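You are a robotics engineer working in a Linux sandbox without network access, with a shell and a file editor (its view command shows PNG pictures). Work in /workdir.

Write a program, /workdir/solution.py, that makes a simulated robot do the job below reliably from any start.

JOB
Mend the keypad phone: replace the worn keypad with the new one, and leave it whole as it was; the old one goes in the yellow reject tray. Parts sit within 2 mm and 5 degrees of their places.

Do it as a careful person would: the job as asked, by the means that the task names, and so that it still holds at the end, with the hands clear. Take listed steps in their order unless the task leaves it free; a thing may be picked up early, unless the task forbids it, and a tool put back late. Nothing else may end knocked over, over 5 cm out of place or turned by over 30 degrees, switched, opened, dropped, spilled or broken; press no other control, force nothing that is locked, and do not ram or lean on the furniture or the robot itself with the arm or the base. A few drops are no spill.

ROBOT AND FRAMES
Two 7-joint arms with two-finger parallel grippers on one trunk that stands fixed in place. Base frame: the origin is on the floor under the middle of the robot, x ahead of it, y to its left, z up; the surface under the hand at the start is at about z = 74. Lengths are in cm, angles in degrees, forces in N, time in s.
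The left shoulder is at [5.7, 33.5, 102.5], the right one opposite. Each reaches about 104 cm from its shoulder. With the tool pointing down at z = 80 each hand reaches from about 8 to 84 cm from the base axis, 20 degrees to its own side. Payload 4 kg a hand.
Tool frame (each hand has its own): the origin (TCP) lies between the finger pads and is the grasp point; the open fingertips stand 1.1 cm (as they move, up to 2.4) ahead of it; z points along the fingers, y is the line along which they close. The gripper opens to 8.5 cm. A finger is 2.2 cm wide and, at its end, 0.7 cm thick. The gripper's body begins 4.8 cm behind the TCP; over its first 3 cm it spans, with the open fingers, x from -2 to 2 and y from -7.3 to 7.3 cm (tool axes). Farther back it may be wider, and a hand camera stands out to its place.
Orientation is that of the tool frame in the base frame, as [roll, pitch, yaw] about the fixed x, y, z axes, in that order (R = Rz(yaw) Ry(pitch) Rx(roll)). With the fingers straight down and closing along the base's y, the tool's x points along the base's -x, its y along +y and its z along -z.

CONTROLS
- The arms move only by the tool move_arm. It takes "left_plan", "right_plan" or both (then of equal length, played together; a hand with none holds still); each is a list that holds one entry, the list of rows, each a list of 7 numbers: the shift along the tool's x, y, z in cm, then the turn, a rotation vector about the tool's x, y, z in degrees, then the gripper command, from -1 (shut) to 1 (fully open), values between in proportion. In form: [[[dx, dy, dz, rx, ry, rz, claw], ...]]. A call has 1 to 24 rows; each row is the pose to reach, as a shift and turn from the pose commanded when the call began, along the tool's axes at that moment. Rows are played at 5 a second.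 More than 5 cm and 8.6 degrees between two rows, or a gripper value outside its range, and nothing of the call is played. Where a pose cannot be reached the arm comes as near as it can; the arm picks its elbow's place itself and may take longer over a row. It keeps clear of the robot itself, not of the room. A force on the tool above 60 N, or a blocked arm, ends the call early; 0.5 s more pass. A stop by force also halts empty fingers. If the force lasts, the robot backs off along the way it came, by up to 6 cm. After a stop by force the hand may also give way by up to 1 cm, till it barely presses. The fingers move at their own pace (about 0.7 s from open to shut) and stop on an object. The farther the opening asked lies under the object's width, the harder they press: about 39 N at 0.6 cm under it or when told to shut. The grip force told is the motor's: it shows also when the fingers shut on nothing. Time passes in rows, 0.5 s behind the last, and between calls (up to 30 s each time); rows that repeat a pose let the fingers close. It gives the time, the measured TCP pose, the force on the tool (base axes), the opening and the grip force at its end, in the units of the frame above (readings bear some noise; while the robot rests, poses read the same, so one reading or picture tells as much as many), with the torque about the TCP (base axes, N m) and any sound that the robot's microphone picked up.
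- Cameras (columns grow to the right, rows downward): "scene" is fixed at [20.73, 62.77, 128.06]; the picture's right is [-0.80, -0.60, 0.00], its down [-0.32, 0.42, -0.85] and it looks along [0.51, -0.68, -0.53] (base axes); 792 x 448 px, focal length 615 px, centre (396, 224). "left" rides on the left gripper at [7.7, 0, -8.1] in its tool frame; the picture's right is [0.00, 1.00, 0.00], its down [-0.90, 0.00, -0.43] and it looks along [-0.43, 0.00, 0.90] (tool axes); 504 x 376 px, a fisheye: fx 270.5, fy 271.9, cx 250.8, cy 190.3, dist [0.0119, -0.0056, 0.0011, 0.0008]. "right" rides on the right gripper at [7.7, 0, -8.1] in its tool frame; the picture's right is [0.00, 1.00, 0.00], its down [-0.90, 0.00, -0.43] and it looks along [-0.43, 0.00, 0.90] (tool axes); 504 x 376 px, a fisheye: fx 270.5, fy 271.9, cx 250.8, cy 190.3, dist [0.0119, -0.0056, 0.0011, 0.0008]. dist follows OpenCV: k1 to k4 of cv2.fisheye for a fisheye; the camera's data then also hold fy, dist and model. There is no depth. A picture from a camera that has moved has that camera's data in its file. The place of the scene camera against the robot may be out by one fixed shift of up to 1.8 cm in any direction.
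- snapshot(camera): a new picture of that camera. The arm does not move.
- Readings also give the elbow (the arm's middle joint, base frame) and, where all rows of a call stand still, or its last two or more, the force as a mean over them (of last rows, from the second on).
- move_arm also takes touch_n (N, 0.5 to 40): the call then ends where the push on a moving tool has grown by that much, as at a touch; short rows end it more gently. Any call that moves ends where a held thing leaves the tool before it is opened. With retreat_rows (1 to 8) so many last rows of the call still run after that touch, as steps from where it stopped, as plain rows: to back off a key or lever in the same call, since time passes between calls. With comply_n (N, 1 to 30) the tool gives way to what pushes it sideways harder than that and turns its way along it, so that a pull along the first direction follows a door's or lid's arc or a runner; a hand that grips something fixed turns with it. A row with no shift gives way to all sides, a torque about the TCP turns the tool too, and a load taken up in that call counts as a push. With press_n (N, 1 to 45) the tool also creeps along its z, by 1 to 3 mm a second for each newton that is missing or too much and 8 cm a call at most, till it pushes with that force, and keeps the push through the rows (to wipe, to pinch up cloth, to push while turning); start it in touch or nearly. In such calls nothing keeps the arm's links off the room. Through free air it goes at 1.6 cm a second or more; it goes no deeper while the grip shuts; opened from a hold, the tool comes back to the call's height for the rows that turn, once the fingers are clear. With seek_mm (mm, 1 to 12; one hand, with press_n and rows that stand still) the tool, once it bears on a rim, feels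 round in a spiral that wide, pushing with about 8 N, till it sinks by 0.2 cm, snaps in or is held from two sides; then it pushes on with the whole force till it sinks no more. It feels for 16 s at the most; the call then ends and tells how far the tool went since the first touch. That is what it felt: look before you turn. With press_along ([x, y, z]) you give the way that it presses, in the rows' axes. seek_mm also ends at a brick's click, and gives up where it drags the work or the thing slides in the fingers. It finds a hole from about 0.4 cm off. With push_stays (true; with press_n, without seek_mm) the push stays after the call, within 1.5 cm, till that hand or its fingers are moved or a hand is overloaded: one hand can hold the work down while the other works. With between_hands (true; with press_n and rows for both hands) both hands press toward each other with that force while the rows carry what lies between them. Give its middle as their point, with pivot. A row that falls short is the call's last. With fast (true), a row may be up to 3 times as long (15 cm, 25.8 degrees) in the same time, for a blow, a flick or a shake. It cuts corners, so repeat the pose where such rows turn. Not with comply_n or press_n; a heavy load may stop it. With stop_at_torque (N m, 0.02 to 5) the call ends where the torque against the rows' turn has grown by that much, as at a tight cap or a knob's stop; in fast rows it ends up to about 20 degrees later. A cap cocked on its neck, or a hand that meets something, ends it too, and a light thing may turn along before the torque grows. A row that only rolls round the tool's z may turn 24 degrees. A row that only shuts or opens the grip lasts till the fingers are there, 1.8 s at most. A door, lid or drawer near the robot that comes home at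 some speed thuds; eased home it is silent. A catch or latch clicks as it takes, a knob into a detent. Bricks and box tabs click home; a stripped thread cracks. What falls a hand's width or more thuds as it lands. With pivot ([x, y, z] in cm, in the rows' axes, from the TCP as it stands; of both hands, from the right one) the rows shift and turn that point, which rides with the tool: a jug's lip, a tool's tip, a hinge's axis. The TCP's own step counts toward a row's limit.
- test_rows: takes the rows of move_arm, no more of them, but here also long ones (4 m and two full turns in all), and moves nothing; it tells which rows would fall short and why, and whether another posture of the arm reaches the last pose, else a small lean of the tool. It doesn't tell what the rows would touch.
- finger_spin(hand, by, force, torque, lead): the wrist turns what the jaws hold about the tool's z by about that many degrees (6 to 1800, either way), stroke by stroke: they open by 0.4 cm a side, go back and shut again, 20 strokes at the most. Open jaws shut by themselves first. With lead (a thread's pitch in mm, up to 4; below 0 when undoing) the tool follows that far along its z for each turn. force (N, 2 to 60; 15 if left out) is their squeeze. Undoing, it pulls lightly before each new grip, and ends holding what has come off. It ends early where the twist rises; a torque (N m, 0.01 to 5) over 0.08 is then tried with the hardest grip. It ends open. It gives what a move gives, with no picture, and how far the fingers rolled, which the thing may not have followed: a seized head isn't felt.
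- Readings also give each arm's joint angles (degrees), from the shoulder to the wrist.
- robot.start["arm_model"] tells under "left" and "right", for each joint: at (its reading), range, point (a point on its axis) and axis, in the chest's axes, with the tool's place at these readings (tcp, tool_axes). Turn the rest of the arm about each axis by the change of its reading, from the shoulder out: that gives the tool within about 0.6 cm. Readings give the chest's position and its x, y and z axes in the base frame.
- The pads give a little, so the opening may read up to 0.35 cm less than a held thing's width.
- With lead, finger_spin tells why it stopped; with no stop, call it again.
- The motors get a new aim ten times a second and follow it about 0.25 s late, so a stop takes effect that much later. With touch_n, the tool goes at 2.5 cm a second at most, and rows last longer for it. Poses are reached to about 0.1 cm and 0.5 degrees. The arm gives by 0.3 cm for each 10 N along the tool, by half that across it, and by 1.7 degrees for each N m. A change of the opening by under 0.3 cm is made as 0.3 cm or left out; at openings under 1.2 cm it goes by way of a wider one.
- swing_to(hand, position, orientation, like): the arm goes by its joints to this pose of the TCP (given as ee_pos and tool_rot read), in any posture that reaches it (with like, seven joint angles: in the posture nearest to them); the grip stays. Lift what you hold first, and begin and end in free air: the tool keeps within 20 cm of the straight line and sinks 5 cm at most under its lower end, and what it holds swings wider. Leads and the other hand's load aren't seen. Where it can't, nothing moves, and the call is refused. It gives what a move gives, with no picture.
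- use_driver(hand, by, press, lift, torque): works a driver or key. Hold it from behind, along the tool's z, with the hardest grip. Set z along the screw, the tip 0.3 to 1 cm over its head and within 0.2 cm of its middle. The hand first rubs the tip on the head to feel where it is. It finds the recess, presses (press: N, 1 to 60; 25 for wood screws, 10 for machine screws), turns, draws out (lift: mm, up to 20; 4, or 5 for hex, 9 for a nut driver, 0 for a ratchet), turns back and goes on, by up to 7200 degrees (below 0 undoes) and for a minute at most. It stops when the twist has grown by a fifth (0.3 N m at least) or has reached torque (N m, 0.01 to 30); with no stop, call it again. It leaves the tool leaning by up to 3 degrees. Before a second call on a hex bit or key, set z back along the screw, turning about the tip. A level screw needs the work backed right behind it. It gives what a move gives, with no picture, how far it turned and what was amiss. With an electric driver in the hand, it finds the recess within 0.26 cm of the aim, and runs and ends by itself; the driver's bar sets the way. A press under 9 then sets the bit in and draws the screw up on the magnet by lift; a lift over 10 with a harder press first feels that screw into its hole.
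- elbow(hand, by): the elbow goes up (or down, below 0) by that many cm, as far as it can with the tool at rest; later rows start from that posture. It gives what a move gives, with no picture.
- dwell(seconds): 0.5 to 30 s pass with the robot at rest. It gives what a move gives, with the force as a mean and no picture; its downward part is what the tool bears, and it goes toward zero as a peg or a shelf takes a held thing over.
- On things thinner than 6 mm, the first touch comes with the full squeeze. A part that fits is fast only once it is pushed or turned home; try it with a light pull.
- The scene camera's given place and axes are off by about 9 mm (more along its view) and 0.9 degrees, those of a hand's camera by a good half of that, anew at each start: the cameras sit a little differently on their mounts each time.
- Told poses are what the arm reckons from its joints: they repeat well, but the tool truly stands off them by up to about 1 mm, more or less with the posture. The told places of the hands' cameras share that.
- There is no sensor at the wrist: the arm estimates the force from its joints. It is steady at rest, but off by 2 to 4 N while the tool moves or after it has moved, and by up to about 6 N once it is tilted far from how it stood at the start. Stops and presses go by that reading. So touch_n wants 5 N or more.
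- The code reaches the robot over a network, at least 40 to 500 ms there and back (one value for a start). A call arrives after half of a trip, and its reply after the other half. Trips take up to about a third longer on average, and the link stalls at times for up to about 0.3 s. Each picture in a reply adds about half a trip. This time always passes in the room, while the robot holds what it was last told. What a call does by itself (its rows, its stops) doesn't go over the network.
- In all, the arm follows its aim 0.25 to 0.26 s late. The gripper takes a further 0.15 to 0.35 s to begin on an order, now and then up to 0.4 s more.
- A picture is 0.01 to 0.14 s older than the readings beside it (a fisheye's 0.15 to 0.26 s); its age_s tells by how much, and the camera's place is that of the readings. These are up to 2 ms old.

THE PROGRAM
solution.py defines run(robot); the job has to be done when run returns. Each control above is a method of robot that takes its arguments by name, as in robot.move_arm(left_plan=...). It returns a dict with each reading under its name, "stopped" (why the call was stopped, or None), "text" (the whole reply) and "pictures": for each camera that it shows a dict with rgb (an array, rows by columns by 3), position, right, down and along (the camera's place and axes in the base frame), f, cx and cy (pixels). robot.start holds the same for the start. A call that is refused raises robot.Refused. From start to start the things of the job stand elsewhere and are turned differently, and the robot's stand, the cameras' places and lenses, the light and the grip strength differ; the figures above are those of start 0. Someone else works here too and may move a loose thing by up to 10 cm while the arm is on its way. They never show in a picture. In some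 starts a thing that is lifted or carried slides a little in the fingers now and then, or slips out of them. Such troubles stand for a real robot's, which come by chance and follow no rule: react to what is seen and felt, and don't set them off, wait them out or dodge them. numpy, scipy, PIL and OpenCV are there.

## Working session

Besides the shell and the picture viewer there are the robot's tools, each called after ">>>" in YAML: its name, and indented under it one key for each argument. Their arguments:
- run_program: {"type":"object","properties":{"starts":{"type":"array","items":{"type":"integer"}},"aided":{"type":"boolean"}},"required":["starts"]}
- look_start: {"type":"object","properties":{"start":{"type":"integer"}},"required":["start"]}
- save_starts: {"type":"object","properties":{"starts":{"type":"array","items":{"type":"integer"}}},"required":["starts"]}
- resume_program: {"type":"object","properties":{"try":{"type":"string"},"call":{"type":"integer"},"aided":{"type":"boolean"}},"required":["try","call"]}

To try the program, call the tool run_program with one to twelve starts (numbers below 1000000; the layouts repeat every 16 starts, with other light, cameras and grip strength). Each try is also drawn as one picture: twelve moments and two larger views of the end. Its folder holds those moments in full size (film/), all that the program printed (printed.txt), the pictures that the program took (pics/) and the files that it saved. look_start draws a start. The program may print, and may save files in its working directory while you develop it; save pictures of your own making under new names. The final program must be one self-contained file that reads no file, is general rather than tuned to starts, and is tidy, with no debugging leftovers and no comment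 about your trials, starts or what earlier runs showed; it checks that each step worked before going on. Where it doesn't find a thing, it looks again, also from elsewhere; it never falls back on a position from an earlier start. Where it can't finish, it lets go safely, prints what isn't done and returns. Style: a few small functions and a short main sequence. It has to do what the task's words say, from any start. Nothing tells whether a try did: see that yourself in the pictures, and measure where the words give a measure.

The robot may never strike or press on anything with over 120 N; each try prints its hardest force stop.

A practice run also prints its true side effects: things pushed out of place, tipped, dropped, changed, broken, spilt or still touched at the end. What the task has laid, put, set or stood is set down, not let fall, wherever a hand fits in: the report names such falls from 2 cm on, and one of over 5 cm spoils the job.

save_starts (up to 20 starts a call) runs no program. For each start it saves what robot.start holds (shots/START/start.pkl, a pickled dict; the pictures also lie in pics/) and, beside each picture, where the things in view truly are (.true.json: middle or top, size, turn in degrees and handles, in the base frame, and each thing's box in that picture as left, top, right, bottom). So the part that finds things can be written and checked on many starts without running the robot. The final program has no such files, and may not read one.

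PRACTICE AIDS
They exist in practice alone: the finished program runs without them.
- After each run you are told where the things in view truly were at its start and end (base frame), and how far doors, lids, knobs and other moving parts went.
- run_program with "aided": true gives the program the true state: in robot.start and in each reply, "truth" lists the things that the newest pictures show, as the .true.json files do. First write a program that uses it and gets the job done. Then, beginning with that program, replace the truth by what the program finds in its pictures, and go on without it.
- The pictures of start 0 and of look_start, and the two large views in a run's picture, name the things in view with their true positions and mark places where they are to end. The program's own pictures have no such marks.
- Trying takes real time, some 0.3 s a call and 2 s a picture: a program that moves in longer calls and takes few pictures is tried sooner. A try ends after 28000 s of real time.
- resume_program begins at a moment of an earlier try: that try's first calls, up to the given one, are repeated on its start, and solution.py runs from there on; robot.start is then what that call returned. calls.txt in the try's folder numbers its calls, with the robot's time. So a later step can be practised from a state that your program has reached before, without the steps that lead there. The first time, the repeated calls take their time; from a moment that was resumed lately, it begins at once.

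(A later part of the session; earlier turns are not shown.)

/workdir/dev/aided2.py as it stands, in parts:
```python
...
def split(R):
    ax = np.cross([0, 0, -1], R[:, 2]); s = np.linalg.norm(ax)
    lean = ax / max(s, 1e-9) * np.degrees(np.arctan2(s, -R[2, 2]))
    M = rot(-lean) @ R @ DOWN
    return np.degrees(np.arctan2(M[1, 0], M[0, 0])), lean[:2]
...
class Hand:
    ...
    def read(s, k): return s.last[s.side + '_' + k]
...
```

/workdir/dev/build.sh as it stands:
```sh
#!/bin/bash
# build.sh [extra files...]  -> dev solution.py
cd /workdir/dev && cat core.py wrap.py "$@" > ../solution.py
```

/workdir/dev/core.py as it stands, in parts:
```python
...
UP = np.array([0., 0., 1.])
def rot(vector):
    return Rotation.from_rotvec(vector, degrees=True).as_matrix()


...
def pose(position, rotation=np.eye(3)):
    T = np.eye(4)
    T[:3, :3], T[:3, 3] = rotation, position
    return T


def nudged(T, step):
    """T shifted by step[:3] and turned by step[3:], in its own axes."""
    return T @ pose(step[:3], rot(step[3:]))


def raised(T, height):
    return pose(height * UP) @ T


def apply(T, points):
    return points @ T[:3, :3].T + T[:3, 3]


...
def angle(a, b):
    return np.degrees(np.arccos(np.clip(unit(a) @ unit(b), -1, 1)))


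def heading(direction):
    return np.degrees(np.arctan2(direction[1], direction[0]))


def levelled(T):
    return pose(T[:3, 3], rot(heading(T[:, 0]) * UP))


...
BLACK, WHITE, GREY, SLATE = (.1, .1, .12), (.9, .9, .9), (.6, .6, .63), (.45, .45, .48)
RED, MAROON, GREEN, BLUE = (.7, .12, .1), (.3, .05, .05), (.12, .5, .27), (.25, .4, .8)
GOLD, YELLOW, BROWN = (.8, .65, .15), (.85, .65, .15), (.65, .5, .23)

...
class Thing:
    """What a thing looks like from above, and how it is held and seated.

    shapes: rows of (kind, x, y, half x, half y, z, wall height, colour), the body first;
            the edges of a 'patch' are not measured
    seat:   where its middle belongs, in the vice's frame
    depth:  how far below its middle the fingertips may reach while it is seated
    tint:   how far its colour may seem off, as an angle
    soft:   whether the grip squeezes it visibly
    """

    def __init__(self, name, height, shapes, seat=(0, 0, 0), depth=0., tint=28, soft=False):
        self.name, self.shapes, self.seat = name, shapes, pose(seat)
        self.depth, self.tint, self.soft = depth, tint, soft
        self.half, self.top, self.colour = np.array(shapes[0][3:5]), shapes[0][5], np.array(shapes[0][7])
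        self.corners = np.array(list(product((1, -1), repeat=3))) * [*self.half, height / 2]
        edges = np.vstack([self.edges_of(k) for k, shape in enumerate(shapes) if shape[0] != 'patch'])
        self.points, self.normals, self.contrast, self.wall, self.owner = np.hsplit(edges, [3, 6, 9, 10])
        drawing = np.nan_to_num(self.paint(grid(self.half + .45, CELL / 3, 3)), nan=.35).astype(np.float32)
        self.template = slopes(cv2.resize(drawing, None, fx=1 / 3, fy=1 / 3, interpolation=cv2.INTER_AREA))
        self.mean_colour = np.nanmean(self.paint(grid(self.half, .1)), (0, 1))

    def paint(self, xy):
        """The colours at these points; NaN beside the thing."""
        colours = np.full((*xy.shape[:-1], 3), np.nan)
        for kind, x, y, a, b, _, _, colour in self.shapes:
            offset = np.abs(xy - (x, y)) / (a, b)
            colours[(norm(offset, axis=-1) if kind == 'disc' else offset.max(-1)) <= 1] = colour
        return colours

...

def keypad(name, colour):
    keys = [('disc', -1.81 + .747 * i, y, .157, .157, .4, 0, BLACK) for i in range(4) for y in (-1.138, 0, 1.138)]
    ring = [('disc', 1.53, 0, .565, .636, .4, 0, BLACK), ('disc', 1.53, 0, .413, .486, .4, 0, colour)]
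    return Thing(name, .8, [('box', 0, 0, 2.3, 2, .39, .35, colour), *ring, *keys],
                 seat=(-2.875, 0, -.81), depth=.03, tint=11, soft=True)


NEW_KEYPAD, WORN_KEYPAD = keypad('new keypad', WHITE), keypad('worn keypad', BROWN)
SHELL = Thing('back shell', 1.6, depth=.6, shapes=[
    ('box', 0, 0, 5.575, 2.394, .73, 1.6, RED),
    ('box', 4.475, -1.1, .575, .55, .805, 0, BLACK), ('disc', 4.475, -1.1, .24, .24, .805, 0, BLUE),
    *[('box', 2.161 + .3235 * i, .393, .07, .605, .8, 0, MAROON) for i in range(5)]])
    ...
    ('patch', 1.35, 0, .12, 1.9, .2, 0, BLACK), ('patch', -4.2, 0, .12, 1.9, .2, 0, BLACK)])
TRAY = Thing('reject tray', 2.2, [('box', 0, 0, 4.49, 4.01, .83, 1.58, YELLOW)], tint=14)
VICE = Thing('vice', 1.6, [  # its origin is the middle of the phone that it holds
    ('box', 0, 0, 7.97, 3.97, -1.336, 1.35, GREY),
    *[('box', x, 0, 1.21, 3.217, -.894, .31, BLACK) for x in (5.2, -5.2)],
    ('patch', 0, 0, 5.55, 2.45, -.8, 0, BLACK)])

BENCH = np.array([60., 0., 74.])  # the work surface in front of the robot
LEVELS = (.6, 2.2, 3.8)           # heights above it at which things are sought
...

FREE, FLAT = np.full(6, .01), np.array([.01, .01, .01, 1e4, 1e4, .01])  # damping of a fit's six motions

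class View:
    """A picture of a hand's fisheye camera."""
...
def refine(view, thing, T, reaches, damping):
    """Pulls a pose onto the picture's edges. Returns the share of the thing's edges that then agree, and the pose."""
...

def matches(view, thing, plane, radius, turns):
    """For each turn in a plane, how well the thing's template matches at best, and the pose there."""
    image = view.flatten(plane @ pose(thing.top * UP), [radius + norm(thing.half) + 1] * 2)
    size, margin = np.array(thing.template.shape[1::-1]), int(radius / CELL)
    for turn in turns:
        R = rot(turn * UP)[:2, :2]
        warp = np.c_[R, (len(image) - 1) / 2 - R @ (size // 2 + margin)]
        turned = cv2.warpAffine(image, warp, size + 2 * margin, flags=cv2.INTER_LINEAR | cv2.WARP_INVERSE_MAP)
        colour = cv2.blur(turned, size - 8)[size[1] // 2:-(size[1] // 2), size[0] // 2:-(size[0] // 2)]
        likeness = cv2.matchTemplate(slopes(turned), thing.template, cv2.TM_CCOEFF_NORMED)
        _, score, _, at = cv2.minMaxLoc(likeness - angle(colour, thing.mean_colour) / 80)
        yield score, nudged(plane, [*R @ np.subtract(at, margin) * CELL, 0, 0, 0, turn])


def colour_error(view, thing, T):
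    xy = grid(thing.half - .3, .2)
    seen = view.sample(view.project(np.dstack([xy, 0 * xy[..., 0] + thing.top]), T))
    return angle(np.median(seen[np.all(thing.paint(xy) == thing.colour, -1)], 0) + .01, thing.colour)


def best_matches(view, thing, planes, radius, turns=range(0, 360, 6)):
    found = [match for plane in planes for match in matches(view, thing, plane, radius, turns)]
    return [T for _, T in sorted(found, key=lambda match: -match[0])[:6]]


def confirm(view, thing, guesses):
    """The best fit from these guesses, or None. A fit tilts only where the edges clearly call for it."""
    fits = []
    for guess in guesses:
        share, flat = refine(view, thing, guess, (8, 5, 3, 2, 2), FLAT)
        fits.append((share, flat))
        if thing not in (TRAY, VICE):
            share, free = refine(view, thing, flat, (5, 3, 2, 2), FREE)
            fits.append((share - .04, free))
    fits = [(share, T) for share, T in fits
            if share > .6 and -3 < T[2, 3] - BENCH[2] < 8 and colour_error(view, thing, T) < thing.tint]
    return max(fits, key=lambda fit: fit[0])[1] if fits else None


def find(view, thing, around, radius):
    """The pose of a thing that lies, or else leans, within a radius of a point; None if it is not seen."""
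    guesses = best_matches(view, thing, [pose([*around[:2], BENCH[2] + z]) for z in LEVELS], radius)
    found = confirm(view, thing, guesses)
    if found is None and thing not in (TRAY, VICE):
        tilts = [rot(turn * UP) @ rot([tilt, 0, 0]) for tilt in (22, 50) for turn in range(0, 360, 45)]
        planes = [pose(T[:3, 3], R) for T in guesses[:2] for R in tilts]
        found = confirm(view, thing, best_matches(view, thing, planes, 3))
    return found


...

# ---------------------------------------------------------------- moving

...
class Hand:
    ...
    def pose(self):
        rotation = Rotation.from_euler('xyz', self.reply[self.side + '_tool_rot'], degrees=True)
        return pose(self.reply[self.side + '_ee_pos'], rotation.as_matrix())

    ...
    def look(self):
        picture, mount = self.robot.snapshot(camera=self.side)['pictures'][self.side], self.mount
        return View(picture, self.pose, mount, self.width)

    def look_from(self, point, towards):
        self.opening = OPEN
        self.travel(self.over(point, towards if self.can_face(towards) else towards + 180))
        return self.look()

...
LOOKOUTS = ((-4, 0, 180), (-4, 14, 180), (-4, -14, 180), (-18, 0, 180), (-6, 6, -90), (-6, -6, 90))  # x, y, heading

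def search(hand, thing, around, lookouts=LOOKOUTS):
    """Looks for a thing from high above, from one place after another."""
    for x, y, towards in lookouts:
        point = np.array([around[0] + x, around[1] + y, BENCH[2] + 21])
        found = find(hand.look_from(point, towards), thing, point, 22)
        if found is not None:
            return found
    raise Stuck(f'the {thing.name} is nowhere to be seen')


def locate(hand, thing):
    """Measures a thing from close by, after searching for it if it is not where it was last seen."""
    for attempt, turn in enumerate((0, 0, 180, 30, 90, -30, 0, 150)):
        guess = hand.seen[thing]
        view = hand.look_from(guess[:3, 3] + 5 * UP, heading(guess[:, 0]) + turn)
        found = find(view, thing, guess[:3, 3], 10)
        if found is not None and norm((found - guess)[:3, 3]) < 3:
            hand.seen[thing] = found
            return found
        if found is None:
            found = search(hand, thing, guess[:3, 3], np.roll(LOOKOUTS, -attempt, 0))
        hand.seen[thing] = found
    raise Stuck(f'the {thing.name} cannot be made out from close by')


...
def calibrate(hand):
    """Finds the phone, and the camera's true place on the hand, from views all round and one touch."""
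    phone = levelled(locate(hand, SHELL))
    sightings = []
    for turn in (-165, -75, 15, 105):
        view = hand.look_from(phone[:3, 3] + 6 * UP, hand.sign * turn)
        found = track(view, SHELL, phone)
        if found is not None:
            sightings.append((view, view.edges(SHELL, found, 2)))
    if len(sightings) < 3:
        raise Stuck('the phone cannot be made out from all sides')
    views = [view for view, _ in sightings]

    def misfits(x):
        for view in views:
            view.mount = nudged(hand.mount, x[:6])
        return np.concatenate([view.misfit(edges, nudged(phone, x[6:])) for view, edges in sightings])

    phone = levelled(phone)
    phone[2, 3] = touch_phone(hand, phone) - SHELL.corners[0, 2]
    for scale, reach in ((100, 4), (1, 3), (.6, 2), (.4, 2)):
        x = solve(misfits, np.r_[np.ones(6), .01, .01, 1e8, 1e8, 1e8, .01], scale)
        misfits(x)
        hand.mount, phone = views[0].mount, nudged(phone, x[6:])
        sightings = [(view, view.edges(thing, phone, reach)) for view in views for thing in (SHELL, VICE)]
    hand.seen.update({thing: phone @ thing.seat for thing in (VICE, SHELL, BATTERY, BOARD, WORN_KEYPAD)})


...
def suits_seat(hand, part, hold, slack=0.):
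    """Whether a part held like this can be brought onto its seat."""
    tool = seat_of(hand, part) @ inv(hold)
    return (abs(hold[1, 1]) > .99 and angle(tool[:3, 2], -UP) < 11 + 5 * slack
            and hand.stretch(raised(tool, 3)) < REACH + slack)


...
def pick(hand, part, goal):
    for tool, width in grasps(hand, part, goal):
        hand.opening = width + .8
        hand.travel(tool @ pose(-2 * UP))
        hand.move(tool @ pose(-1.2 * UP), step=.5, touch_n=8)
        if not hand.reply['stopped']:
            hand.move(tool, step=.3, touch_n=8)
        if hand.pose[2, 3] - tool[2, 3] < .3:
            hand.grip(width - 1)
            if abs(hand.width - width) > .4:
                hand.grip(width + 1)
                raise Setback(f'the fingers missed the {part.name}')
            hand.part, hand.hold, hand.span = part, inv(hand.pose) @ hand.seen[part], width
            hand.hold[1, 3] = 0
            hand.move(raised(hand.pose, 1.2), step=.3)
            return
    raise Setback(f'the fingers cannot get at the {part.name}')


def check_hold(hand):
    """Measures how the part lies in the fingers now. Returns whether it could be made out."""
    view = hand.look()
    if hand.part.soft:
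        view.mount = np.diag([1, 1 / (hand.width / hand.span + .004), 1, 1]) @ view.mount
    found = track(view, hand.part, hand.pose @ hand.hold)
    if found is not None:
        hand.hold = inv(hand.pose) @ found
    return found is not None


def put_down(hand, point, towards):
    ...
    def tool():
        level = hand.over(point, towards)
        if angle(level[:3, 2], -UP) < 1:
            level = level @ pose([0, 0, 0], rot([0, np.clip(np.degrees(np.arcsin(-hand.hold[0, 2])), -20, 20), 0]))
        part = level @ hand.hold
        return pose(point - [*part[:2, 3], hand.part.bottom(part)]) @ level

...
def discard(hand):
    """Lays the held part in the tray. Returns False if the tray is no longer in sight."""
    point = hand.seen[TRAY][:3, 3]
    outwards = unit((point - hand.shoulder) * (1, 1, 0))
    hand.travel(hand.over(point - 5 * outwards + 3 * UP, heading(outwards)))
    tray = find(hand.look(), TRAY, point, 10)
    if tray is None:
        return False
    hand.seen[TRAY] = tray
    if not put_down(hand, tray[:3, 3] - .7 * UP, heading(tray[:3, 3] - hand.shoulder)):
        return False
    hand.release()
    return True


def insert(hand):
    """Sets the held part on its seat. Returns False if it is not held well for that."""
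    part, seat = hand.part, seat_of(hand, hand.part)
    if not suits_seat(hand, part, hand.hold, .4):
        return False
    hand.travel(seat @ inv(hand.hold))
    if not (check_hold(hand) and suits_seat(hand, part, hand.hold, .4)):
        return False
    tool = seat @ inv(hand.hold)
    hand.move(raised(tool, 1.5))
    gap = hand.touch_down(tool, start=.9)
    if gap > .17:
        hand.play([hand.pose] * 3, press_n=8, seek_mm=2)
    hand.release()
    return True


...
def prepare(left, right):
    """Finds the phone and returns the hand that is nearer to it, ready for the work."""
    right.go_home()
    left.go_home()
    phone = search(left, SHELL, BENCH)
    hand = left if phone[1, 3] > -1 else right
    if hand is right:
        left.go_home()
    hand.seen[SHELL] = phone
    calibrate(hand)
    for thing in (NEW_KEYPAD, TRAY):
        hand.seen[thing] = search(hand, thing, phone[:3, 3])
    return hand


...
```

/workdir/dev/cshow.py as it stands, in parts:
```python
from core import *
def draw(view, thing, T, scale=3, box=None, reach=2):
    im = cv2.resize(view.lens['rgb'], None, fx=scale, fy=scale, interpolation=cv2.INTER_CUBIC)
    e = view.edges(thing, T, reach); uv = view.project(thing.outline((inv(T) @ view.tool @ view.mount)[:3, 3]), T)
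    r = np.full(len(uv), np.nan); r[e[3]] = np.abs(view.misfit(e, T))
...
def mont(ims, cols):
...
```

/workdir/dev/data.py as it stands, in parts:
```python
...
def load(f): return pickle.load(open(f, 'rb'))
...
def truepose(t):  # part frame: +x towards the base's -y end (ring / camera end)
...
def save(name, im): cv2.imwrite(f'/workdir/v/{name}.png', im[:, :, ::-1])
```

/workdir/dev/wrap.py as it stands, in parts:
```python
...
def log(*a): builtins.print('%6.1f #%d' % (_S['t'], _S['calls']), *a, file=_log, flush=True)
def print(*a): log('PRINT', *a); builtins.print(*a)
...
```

```bash
cd /workdir/dev && python3 - <<'E'
s = open('core.py').read()
def rep(a, b, n=1):
    global s
    assert s.count(a) >= 1, a
    s = s.replace(a, b)
rep('''FREE, FLAT = np.full(6, .01), np.array([.01, .01, .01, 1e4, 1e4, .01])  # damping of a fit's six motions''',
'''FREE = np.full(6, .01)                        # the damping of a fit's three shifts and three turns
FLAT = np.array([.01, .01, .01, 1e4, 1e4, .01])
STANDING = np.array([.01, .01, 1e6, 1e6, 1e6, .01])''')
rep('''        share, flat = refine(view, thing, guess, (8, 5, 3, 2, 2), FLAT)
        fits.append((share, flat))
        if thing not in (TRAY, VICE):
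''', '''        share, flat = refine(view, thing, guess, (8, 5, 3, 2, 2), STANDING if thing in FIXTURES else FLAT)
        fits.append((share, flat))
        if thing not in FIXTURES:
''')
rep('''def find(view, thing, around, radius):
    """The pose of a thing that lies, or else leans, within a radius of a point; None if it is not seen."""
    guesses = best_matches(view, thing, [pose([*around[:2], BENCH[2] + z]) for z in LEVELS], radius)
    found = confirm(view, thing, guesses)
    if found is None and thing not in (TRAY, VICE):
''', '''def find(view, thing, near, radius):
    """The pose of a thing that lies, or else leans, within a radius of a pose; None if it is not seen."""
    if thing in FIXTURES:
        return confirm(view, thing, best_matches(view, thing, [near], radius, range(-90, 90, 6)))
    guesses = best_matches(view, thing, [pose([*near[:2, 3], BENCH[2] + z]) for z in LEVELS], radius)
    found = confirm(view, thing, [near, *guesses])
    if found is None:
''')
rep('''BENCH = np.array''', '''FIXTURES = TRAY, VICE  # they stand upright at a known height, and look the same from both ends

BENCH = np.array''')
rep('''def search(hand, thing, around, lookouts=LOOKOUTS):
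    """Looks for a thing from high above, from one place after another."""
    for x, y, towards in lookouts:
        point = np.array([around[0] + x, around[1] + y, BENCH[2] + 21])
        found = find(hand.look_from(point, towards), thing, point, 22)
''', '''def search(hand, thing, near, lookouts=LOOKOUTS):
    """Looks for a thing from high above, from one place after another."""
    for x, y, towards in lookouts:
        middle = pose([x, y, 0]) @ near
        found = find(hand.look_from(np.r_[middle[:2, 3], BENCH[2] + 21], towards), thing, middle, 22)
''')
rep("found = find(view, thing, guess[:3, 3], 10)", "found = find(view, thing, guess, 10)")
rep("search(hand, thing, guess[:3, 3], np.roll", "search(hand, thing, guess, np.roll")
rep("tray = find(hand.look(), TRAY, point, 10)", "tray = find(hand.look(), TRAY, hand.seen[TRAY], 10)")
rep("np.arcsin(-hand.hold[0, 2])", "np.arcsin(hand.hold[0, 2])")
rep("phone = search(left, SHELL, BENCH)\n    hand = left if phone[1, 3] > -1 else right", "phone = search(left, SHELL, pose(BENCH))\n    hand = left if phone[1, 3] > 0 else right")
rep('''    for thing in (NEW_KEYPAD, TRAY):
        hand.seen[thing] = search(hand, thing, phone[:3, 3])
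''', '''    for thing in (NEW_KEYPAD, TRAY):
        hand.seen[thing] = search(hand, thing, raised(hand.seen[VICE], -2.2))
''')
rep("def keypad(name, colour):", "def keypad(name, colour, depth):")
rep("depth=.03, tint=11", "depth=depth, tint=11")
rep("keypad('new keypad', WHITE), keypad('worn keypad', BROWN)", "keypad('new keypad', WHITE, .08), keypad('worn keypad', BROWN, .16)")
rep("hand.opening = width + .8", "hand.opening = width + .5")
open('core.py','w').write(s)
E
cat > /tmp/c4.py <<'E'
import sys; sys.path.insert(0,'/workdir/dev')
from cshow import *
import core, data, pickle
np.set_printoptions(precision=2, suppress=True, linewidth=200)
ims=[]
for r, idx in (('020_start0',(7,17,19,39)),('020_start1',(7,8,19,26,28))):
    P = pickle.load(open(f'/workdir/runs/{r}/pics.pkl','rb'))
    for i,e in enumerate(P):
        if not any(j[1]=='reject tray' for j in e['jobs']): continue
        v = View(e['pic'], e['tool'], e['mount'], e['w']); T0 = data.truepose(e['truth']['yellow reject tray'])
        T = find(v, TRAY, raised(nudged(T0,[2,1,0,0,0,5]),-.3), 10)
        print(r, i, None if T is None else ((T-T0)[:3,3], round(refine(v,TRAY,T,(2,),STANDING)[0],2)), end='; ')
        if i in idx: ims.append(draw(v, TRAY, T if T is not None else T0, 1.2))
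e = P[3]; ims.append(draw(View(e['pic'], e['tool'], P[10]['mount'], e['w']), SHELL, data.truepose(e['truth']['back shell']), 1.2))
data.save('tray', mont([i[:, 60:540] for i in ims],4))
E
python3 /tmp/c4.py
```

```text
020_start0 7 (array([ 0.36,  0.02, -0.3 ]), np.float64(0.82)); 020_start0 17 (array([ 0.1 , -0.06, -0.3 ]), np.float64(0.68)); 020_start0 19 (array([-0.  ,  0.26, -0.3 ]), np.float64(0.78)); 020_start0 22 (array([ 0.12, -0.08, -0.3 ]), np.float64(0.73)); 020_start0 24 (array([ 0.03,  0.24, -0.3 ]), np.float64(0.86)); 020_start0 27 (array([ 0.09, -0.12, -0.3 ]), np.float64(0.71)); 020_start0 29 (array([-0.07,  0.19, -0.3 ]), np.float64(0.72)); 020_start0 32 (array([ 0.06,  0.25, -0.3 ]), np.float64(0.79)); 020_start0 34 (array([-0.03,  0.17, -0.3 ]), np.float64(0.82)); 020_start0 37 (array([ 0.32,  0.56, -0.3 ]), np.float64(0.9)); 020_start0 39 (array([-0.01,  0.19, -0.3 ]), np.float64(0.87)); 020_start0 41 (array([ 0.11, -0.12, -0.3 ]), np.float64(0.69)); 020_start0 43 (array([-0.01,  0.17, -0.3 ]), np.float64(0.81)); 020_start0 46 None; 020_start0 48 (array([-0.03,  0.23, -0.3 ]), np.float64(0.78)); 020_start0 51 (array([ 0.14, -0.14, -0.3 ]), np.float64(0.7)); 020_start0 53 (array([-0.02,  0.17, -0.3 ]), np.float64(0.82)); 020_start0 56 None; 020_start0 58 (array([ 0.02,  0.23, -0.3 ]), np.float64(0.81)); 020_start0 61 (array([ 0.15, -0.06, -0.3 ]), np.float64(0.71)); 020_start0 63 (array([-0.03,  0.26, -0.3 ]), np.float64(0.82)); 020_start1 7 (array([ 0.21, -0.14, -0.3 ]), np.float64(0.64)); 020_start1 8 (array([ 0.38,  0.66, -0.3 ]), np.float64(0.7)); 020_start1 9 (array([ 0.2 ,  0.13, -0.3 ]), np.float64(0.88)); 020_start1 19 (array([ 0.37,  0.95, -0.3 ]), np.float64(0.77)); 020_start1 21 (array([ 0.37,  0.93, -0.3 ]), np.float64(0.66)); 020_start1 23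 None; 020_start1 26 (array([-0.46,  0.72, -0.3 ]), np.float64(0.6)); 020_start1 28 (array([ 0.12,  0.01, -0.3 ]), np.float64(0.75)); 
```

View /workdir/v/tray.png

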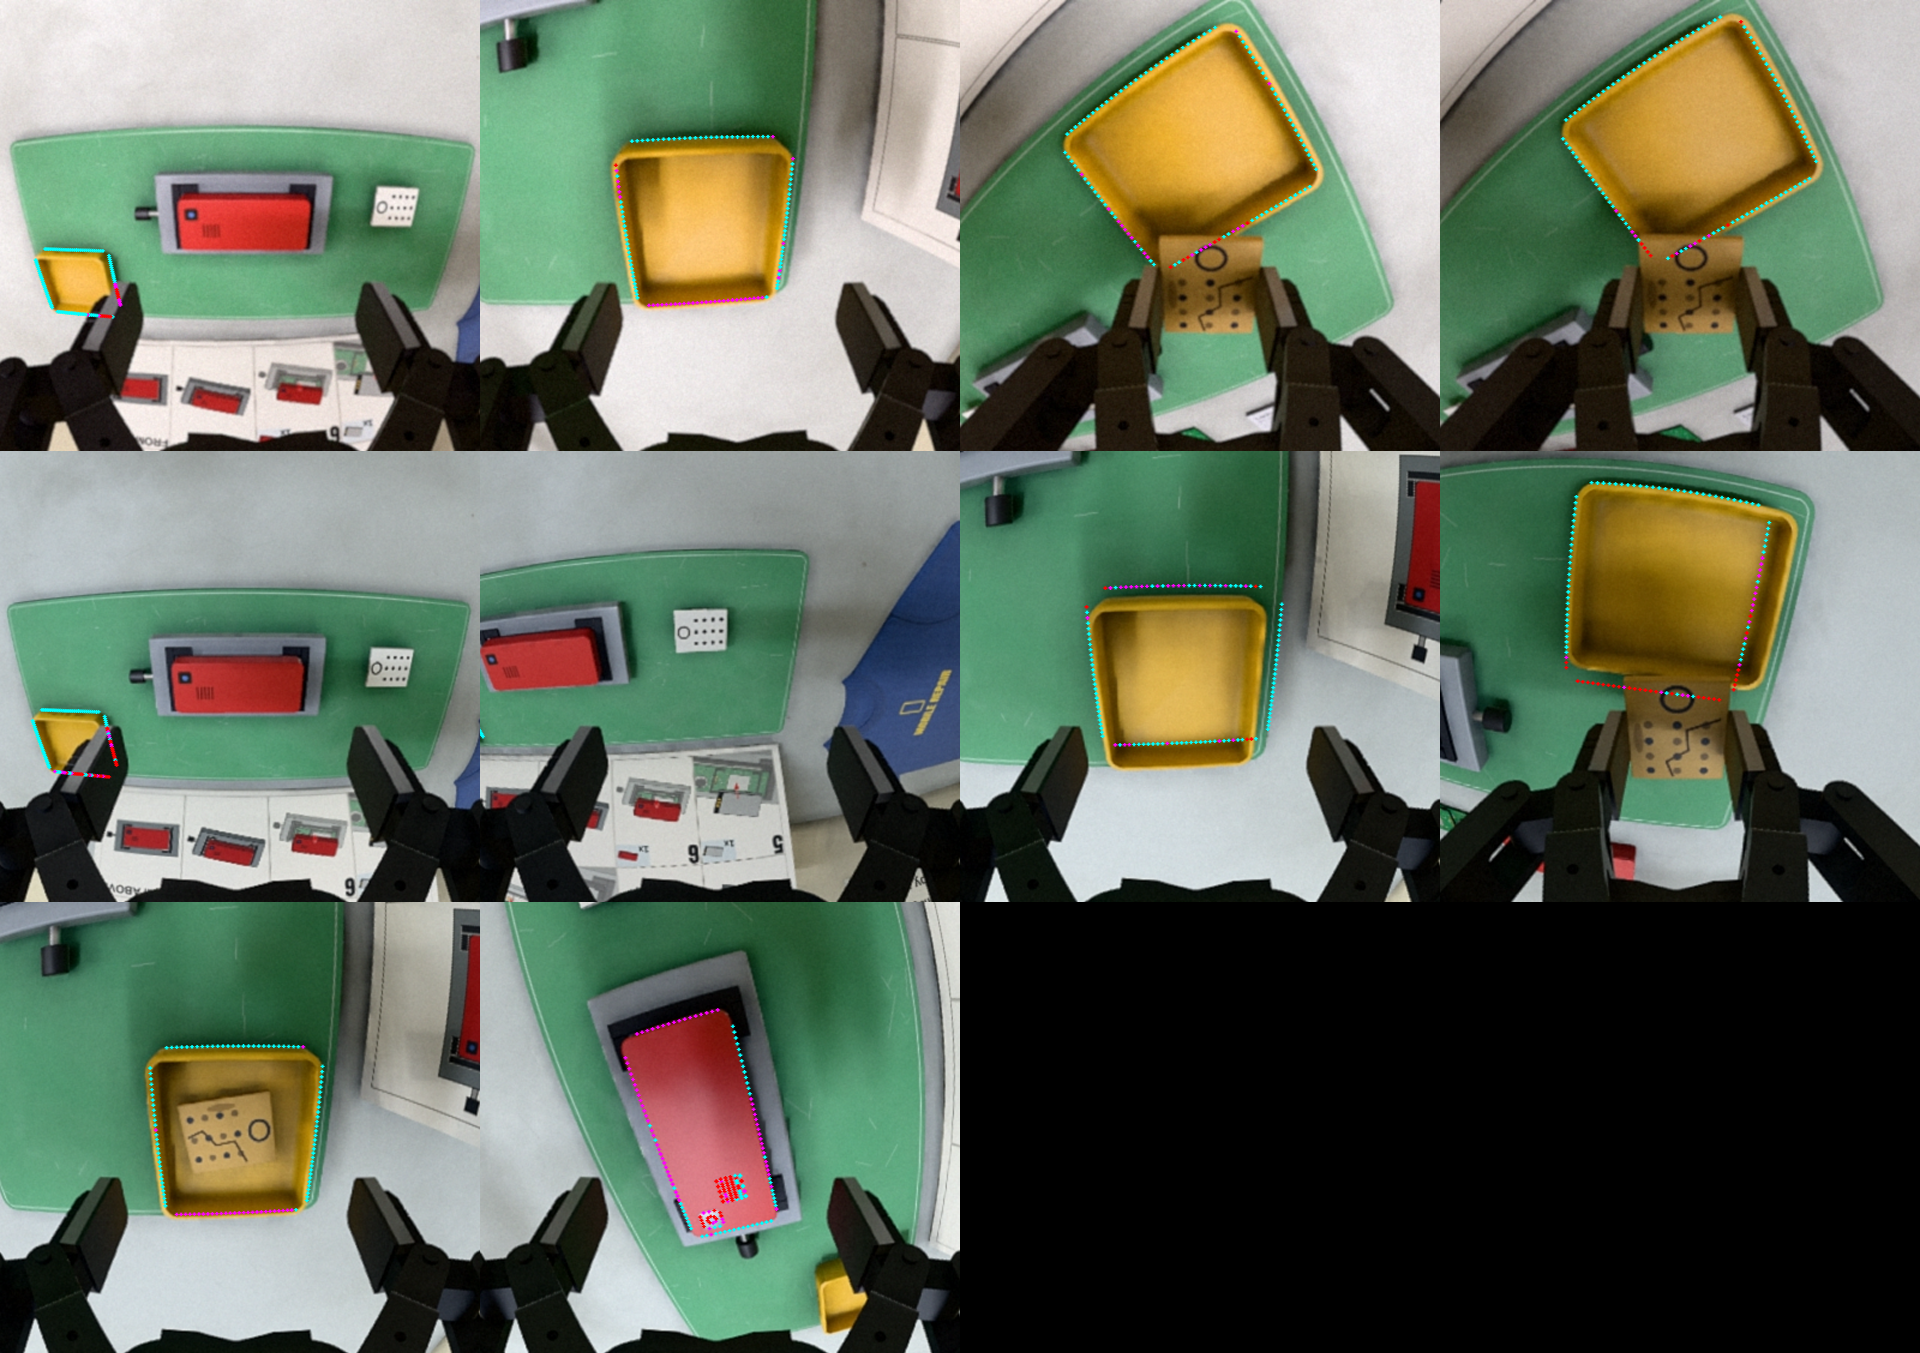

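```bash
cd /workdir/dev && cat > ed.py <<'E'
class Ed:
    def __init__(s, f='/workdir/dev/core.py'): s.f = f; s.s = open(f).read()
    def __call__(s, a, b):
        assert s.s.count(a) == 1, (s.s.count(a), a)
        s.s = s.s.replace(a, b); open(s.f, 'w').write(s.s)
    def between(s, a, b, new):
        i = s.s.index(a); j = s.s.index(b, i + 1) if b else len(s.s)
        s.s = s.s[:i] + new + s.s[j:]; open(s.f, 'w').write(s.s)
rep = Ed()
E
python3 - <<'E'
import sys; sys.path.insert(0,'/workdir/dev')
from ed import rep
rep("GOLD, YELLOW, BROWN = (.8, .65, .15), (.85, .65, .15), (.65, .5, .23)", "GOLD, YELLOW, BROWN, MINT = (.8, .65, .15), (.85, .65, .15), (.65, .5, .23), (.5, .95, .55)")
rep("    soft:   whether", "    ground: a colour that stands for its surroundings, if its outline is to be told by colour\n    soft:   whether")
rep("depth=0., tint=28, soft=False):", "depth=0., tint=28, ground=np.nan, soft=False):")
rep("self.depth, self.tint, self.soft = depth, tint, soft", "self.depth, self.tint, self.ground, self.soft = depth, tint, ground, soft")
rep('''"""The colours at these points; NaN beside the thing."""
        colours = np.full((*xy.shape[:-1], 3), np.nan)''', '''"""The colours at these points."""
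        colours = np.full((*xy.shape[:-1], 3), self.ground)''')
rep("YELLOW)], tint=14)", "YELLOW)], tint=14, ground=MINT)")
rep('''FIXTURES = TRAY, VICE  # they stand upright at a known height, and look the same from both ends

''', '')
rep.between("def confirm(", "# ---------------------------------------------------------------- moving", '''def confirm(view, thing, guesses, least=.6):
    """The best fit from these guesses, or None. A fit tilts only where the edges clearly call for it."""
    fits = []
    for guess in guesses:
        fits.append(refine(view, thing, guess, (12, 8, 5, 3, 2, 2), STANDING if thing is VICE else FLAT))
        if thing is not VICE:
            share, tilted = refine(view, thing, fits[-1][1], (5, 3, 2, 2), FREE)
            fits.append((share - .04, tilted))
    fits = [(share, T) for share, T in fits
            if share > least and -3 < T[2, 3] - BENCH[2] < 8 and colour_error(view, thing, T) < thing.tint]
    return max(fits, key=lambda fit: fit[0])[1] if fits else None


def find(view, thing, near, radius):
    """The pose of a thing that lies, or else leans, within a radius of a pose; None if it is not seen."""
    heights = [near[2, 3]] if thing is VICE else BENCH[2] + np.array(LEVELS)
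    planes = [raised(levelled(near), z - near[2, 3]) for z in heights]
    guesses = best_matches(view, thing, planes, radius, HALF_TURN if thing in (TRAY, VICE) else FULL_TURN)
    found = confirm(view, thing, [near, *guesses])
    if found is None and thing not in (TRAY, VICE):
        tilts = [rot(turn * UP) @ rot([tilt, 0, 0]) for tilt in (22, 50) for turn in range(0, 360, 45)]
        planes = [pose(T[:3, 3], R) for T in guesses[:2] for R in tilts]
        found = confirm(view, thing, best_matches(view, thing, planes, 3, FULL_TURN))
    return found


def track(view, thing, T):
    """The pose of a thing that is expected close to T; None if it is not there."""
    return confirm(view, thing, [T, *best_matches(view, thing, [T], 2, range(-15, 16, 5))[:2]], least=.45)


''')
rep("radius, turns=range(0, 360, 6)):", "radius, turns):")
rep("STANDING = np.array([.01, .01, 1e6, 1e6, 1e6, .01])\n", "STANDING = np.array([.01, .01, 1e6, 1e6, 1e6, .01])\nFULL_TURN, HALF_TURN = range(0, 360, 6), range(-90, 90, 6)\n")
rep.between("    for turn in (-165, -75, 15, 105):", "        found = track(view, SHELL", '''    for towards in hand.sign * np.linspace(-165, 105, 6):
        view = hand.look_from(phone[:3, 3] + 6 * UP + rot(towards * UP) @ (-2, 0, 0), towards)
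''')
rep('''"""Measures how the part lies in the fingers now. Returns whether it could be made out."""''', '''"""Measures how the part lies in the fingers now."""''')
rep("    return found is not None\n", "")
rep("    if not (check_hold(hand) and suits_seat(hand, part, hand.hold, .4)):", "    check_hold(hand)\n    if not suits_seat(hand, part, hand.hold, .4):")
rep("search(hand, thing, raised(hand.seen[VICE], -2.2))", "search(hand, thing, hand.seen[VICE])")
E
cat > /tmp/c4.py <<'E'
import sys; sys.path.insert(0,'/workdir/dev')
from cshow import *
import core, data, pickle
np.set_printoptions(precision=2, suppress=True, linewidth=200)
ims=[]
for r, idx in (('020_start0',(7,17,19,39)),('020_start1',(7,8,19,26,28))):
    P = pickle.load(open(f'/workdir/runs/{r}/pics.pkl','rb'))
    for i,e in enumerate(P):
        if not any(j[1]=='reject tray' for j in e['jobs']): continue
        v = View(e['pic'], e['tool'], e['mount'], e['w']); T0 = data.truepose(e['truth']['yellow reject tray'])
        T = find(v, TRAY, nudged(T0,[2,1,1.9,0,0,5]), 10)
        print(r[-1], i, None if T is None else ((T-T0)[:3,3], '%.0f %.1f %.2f' % (heading(T[:,0]), angle(T[:3,2],UP), refine(v,TRAY,T,(2,),STANDING)[0])))
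E
python3 /tmp/c4.py
```

```text
0 7 (array([-0.18,  0.56,  0.53]), '-9 14.9 0.80')
0 17 (array([-0.02,  0.15,  0.17]), '-89 0.0 0.91')
0 19 (array([0.03, 0.02, 0.25]), '-89 0.0 0.73')
0 22 (array([0.04, 0.12, 0.12]), '-88 0.0 0.86')
0 24 (array([ 0.07, -0.01,  0.21]), '-89 0.0 0.75')
0 27 (array([-0.05,  0.12,  0.2 ]), '-89 0.0 0.96')
0 29 (array([ 0.01,  0.19, -0.13]), '-89 1.4 0.69')
0 32 (array([-0.06, -0.05,  0.11]), '-89 0.4 0.92')
0 34 (array([ 0.04,  0.18, -0.09]), '-89 1.0 0.74')
0 37 (array([-0.2 ,  0.06, -0.01]), '-90 5.4 0.88')
0 39 (array([ 0.06,  0.19, -0.11]), '-90 1.4 0.81')
0 41 (array([-0.07,  0.09,  0.16]), '-90 0.0 0.94')
0 43 (array([ 0.06,  0.19, -0.08]), '-90 0.0 0.72')
0 46 (array([-0.03, -0.1 ,  0.01]), '-89 0.0 0.87')
0 48 (array([ 0.  , -0.02,  0.24]), '-90 0.0 0.72')
0 51 (array([-0.04,  0.12,  0.19]), '-90 0.0 0.92')
0 53 (array([ 0.05,  0.17, -0.12]), '-90 0.0 0.68')
0 56 (array([0.1 , 0.01, 0.17]), '-90 0.0 0.86')
0 58 (array([ 0.09,  0.24, -0.1 ]), '-90 1.1 0.66')
0 61 (array([-0.05,  0.01,  0.  ]), '-89 0.0 0.88')
0 63 (array([0.01, 0.01, 0.24]), '-90 0.0 0.70')
1 7 (array([-2.24,  3.41,  3.8 ]), '-90 0.0 0.60')
1 8 (array([-1.29,  2.44,  1.7 ]), '-92 5.3 0.64')
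1 9 (array([ 0.01,  0.26, -0.01]), '-89 0.0 0.95')
1 19 (array([ 0.06, -0.04,  0.09]), '-90 0.0 0.92')
1 21 (array([ 0.03, -0.06,  0.21]), '-90 2.1 0.90')
1 23 (array([-0.15,  0.15, -0.01]), '-90 3.1 0.86')
1 26 (array([0.19, 0.06, 0.36]), '-90 2.0 0.73')
1 28 (array([ 0.02, -0.03,  0.05]), '-90 0.0 0.88')
```

```bash
cd /workdir/dev && python3 - <<'E'
import sys; sys.path.insert(0,'/workdir/dev')
from ed import rep
rep("        if thing is not VICE:\n            share, tilted", "        if thing not in FIXTURES:\n            share, tilted")
rep("HALF_TURN if thing in (TRAY, VICE) else", "HALF_TURN if thing in FIXTURES else")
rep("if found is None and thing not in (TRAY, VICE):", "if found is None and thing not in FIXTURES:")
rep("\nBENCH = np.array", "FIXTURES = TRAY, VICE  # they stand upright and look the same from both ends\n\nBENCH = np.array")
rep("tray = find(hand.look(), TRAY, hand.seen[TRAY], 10)", "tray = track(hand.look(), TRAY, hand.seen[TRAY])")
rep('''        corners = apply(inv(hand.seen[TRAY]) @ place, part.corners)
        return np.all(np.abs(corners) < TRAY.corners[0]) and angle(place[:3, 2], UP) < 10
''', '''        x, y, z = (inv(hand.seen[TRAY]) @ place)[:3, 3]
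        return abs(x) < 3 and abs(y) < 2.5 and z < .6 and angle(place[:3, 2], UP) < 10
''')
E
./build.sh
cat > sum.py <<'E'
import sys, re, glob
for d in sorted(glob.glob(f'/workdir/runs/{sys.argv[1]}*')):
    L = open(d + '/log.txt').read().split('\n'); print('==', d.split('/')[-1])
    last = ''
    for i, l in enumerate(L):
        if 'SEAT' in l:
            k = max([j for j in range(i) if 'touch_down' in L[j]] or [0]); s = [L[j].split('touch: ')[-1][:-2] for j in range(k, i) if 'first touch' in L[j]]
            print(l[:100], '|', re.sub(r'.*touch_down ', '', L[k])[:36], s or '', '|', L[i - 1].split('| true')[-1].split('|')[0])
        elif any(k in l for k in ('PRINT', 'EXC', 'None q', 'reach', 'short', 'END', 'Error', 'FAULT')) or 'calibrated' in l and '-v' in sys.argv: print(l[:170])
E
```

```text
(no output)
```

>>> run_program:
  starts: [0,1,11,6]
  aided: true

```text
start 0: the program ran to its end; ended at 362 s after 197 calls; force stops 0; side effects: none; picture: runs/021_start0/film.png
truly, at the start (base frame, cm): new keypad middle [59.5, 26.5, 75.7], turned -90.0 degrees; front shell middle [60.5, 11.5, 77.0], turned -90.0 degrees; back shell middle [60.5, 11.5, 77.6], turned -90.0 degrees; tray top [69.0, -7.5, 75.0], turned -90.0 degrees; yellow reject tray middle [69.0, -7.5, 75.7], turned -90.0 degrees; phone vice middle [60.5, 10.3, 75.7], turned -90.0 degrees; green job board middle [63.5, 11.5, 74.6], turned -90.0 degrees
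truly, at the end (base frame, cm): front shell middle [60.5, 11.5, 77.0], turned -90.0 degrees; back shell middle [60.5, 11.5, 77.6], turned -90.0 degrees; worn keypad middle [69.2, -7.3, 75.4], turned -33.0 degrees; tray top [69.0, -7.5, 75.0], turned -90.0 degrees; phone vice middle [60.5, 10.3, 75.7], turned -90.0 degrees; green job board middle [63.5, 11.5, 74.6], turned -90.0 degrees; yellow reject tray middle [69.0, -7.5, 75.7], turned -90.0 degrees; keypad leaflet middle [87.7, 13.2, 87.3], turned -88.0 degrees
Starting over: the fingers missed the battery.
The phone is mended.

start 1: the program ran to its end; ended at 433 s after 237 calls; force stops 0; side effects: none; picture: runs/021_start1/film.png
truly, at the start (base frame, cm): new keypad middle [69.5, 11.5, 75.7], turned -90.0 degrees; front shell middle [70.5, -3.5, 77.0], turned -90.0 degrees; back shell middle [70.5, -3.5, 77.6], turned -90.0 degrees; tray top [79.0, -22.5, 75.0], turned -90.0 degrees; phone vice middle [70.5, -4.7, 75.7], turned -90.0 degrees; yellow reject tray middle [79.0, -22.5, 75.7], turned -90.0 degrees; green job board middle [73.5, -3.5, 74.6], turned -90.0 degrees
truly, at the end (base frame, cm): new keypad middle [70.4, -0.6, 76.8], turned -89.0 degrees; front shell middle [70.5, -3.5, 77.0], turned -89.0 degrees; back shell middle [70.5, -3.5, 77.6], turned -89.0 degrees; worn keypad middle [79.3, -22.2, 75.4], turned 8.0 degrees; tray top [79.0, -22.5, 75.0], turned -90.0 degrees; phone vice middle [70.5, -4.7, 75.7], turned -89.0 degrees; green job board middle [73.5, -3.5, 74.6], turned -90.0 degrees; yellow reject tray middle [79.0, -22.5, 75.7], turned -90.0 degrees; keypad leaflet middle [95.9, 0.0, 87.3], turned -90.0 degrees; microfibre cloth middle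 [48.4, 61.1, 75.8], its own corners [[45.5, 64.6, 74.1], [41.1, 54.6, 74.1], [46.4, 54.7, 74.1], [59.2, 68.7, 74.1]], 35% lying open
Starting over: the circuit board slipped out.
Starting over: the fingers missed the circuit board.
The phone is mended.

start 11: the program ran to its end; ended at 513 s after 246 calls; force stops 0; side effects: none; picture: runs/021_start11/film.png
truly, at the start (base frame, cm): new keypad middle [69.5, 21.5, 75.7], turned -90.0 degrees; front shell middle [70.5, 6.5, 77.0], turned -90.0 degrees; back shell middle [70.5, 6.5, 77.6], turned -90.0 degrees; tray top [79.0, -12.5, 75.0], turned -90.0 degrees; phone vice middle [70.5, 5.3, 75.7], turned -90.0 degrees; yellow reject tray middle [79.0, -12.5, 75.7], turned -90.0 degrees; green job board middle [73.5, 6.5, 74.6], turned -90.0 degrees
truly, at the end (base frame, cm): new keypad middle [70.7, 9.1, 77.0], turned -92.0 degrees; circuit board middle [55.9, 6.6, 74.4], turned -89.0 degrees; slim battery middle [56.4, -6.5, 74.3], turned -92.0 degrees; front shell middle [70.6, 6.5, 77.0], turned -92.0 degrees; back shell middle [56.4, 19.5, 74.8], turned -93.0 degrees; worn keypad middle [79.5, -12.7, 75.4], turned -30.0 degrees; tray top [79.0, -12.5, 75.0], turned -90.0 degrees; phone vice middle [70.5, 5.3, 75.7], turned -92.0 degrees; green job board middle [73.5, 6.5, 74.6], turned -90.0 degrees; yellow reject tray middle [79.0, -12.5, 75.7], turned -90.0 degrees; keypad leaflet middle [96.5, 0.7, 87.3], turned -91.0 degrees
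Starting over: the fingers missed the new keypad.
Starting over: stopped in row 2 (left hand): the held thing left the tool; the commanded pose is now the measured one.
Starting over: stopped in row 3 (left hand): the held thing left the tool; the commanded pose is now the measured one.
Starting over: the fingers missed the new keypad.
Not done: the new keypad does not get there.

start 6: the program ran to its end; ended at 391 s after 211 calls; force stops 0; side effects: none; picture: runs/021_start6/film.png
truly, at the start (base frame, cm): new keypad middle [59.5, 6.5, 75.7], turned -90.0 degrees; front shell middle [60.5, -8.5, 77.0], turned -90.0 degrees; back shell middle [60.5, -8.5, 77.6], turned -90.0 degrees; tray top [69.0, -27.5, 75.0], turned -90.0 degrees; yellow reject tray middle [69.0, -27.5, 75.7], turned -90.0 degrees; phone vice middle [60.5, -9.7, 75.7], turned -90.0 degrees; green job board middle [63.5, -8.5, 74.6], turned -90.0 degrees; keypad leaflet middle [87.4, -17.4, 87.3], turned -92.0 degrees
truly, at the end (base frame, cm): new keypad middle [60.6, -5.6, 76.8], turned -91.0 degrees; front shell middle [60.6, -8.5, 77.0], turned -91.0 degrees; back shell middle [60.6, -8.5, 77.6], turned -91.0 degrees; worn keypad middle [69.2, -27.8, 75.4], turned 5.0 degrees; tray top [69.0, -27.5, 75.0], turned -90.0 degrees; phone vice middle [60.5, -9.7, 75.7], turned -91.0 degrees; green job board middle [63.5, -8.5, 74.6], turned -90.0 degrees; yellow reject tray middle [69.0, -27.5, 75.7], turned -90.0 degrees; keypad leaflet middle [87.4, -17.4, 87.3], turned -92.0 degrees; microfibre cloth middle [38.4, 56.1, 75.8], its own corners [[35.5, 59.6, 74.1], [31.1, 49.6, 74.1], [36.4, 49.7, 74.1], [49.2, 63.7, 74.1]], 35% lying open
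The phone is mended.
```

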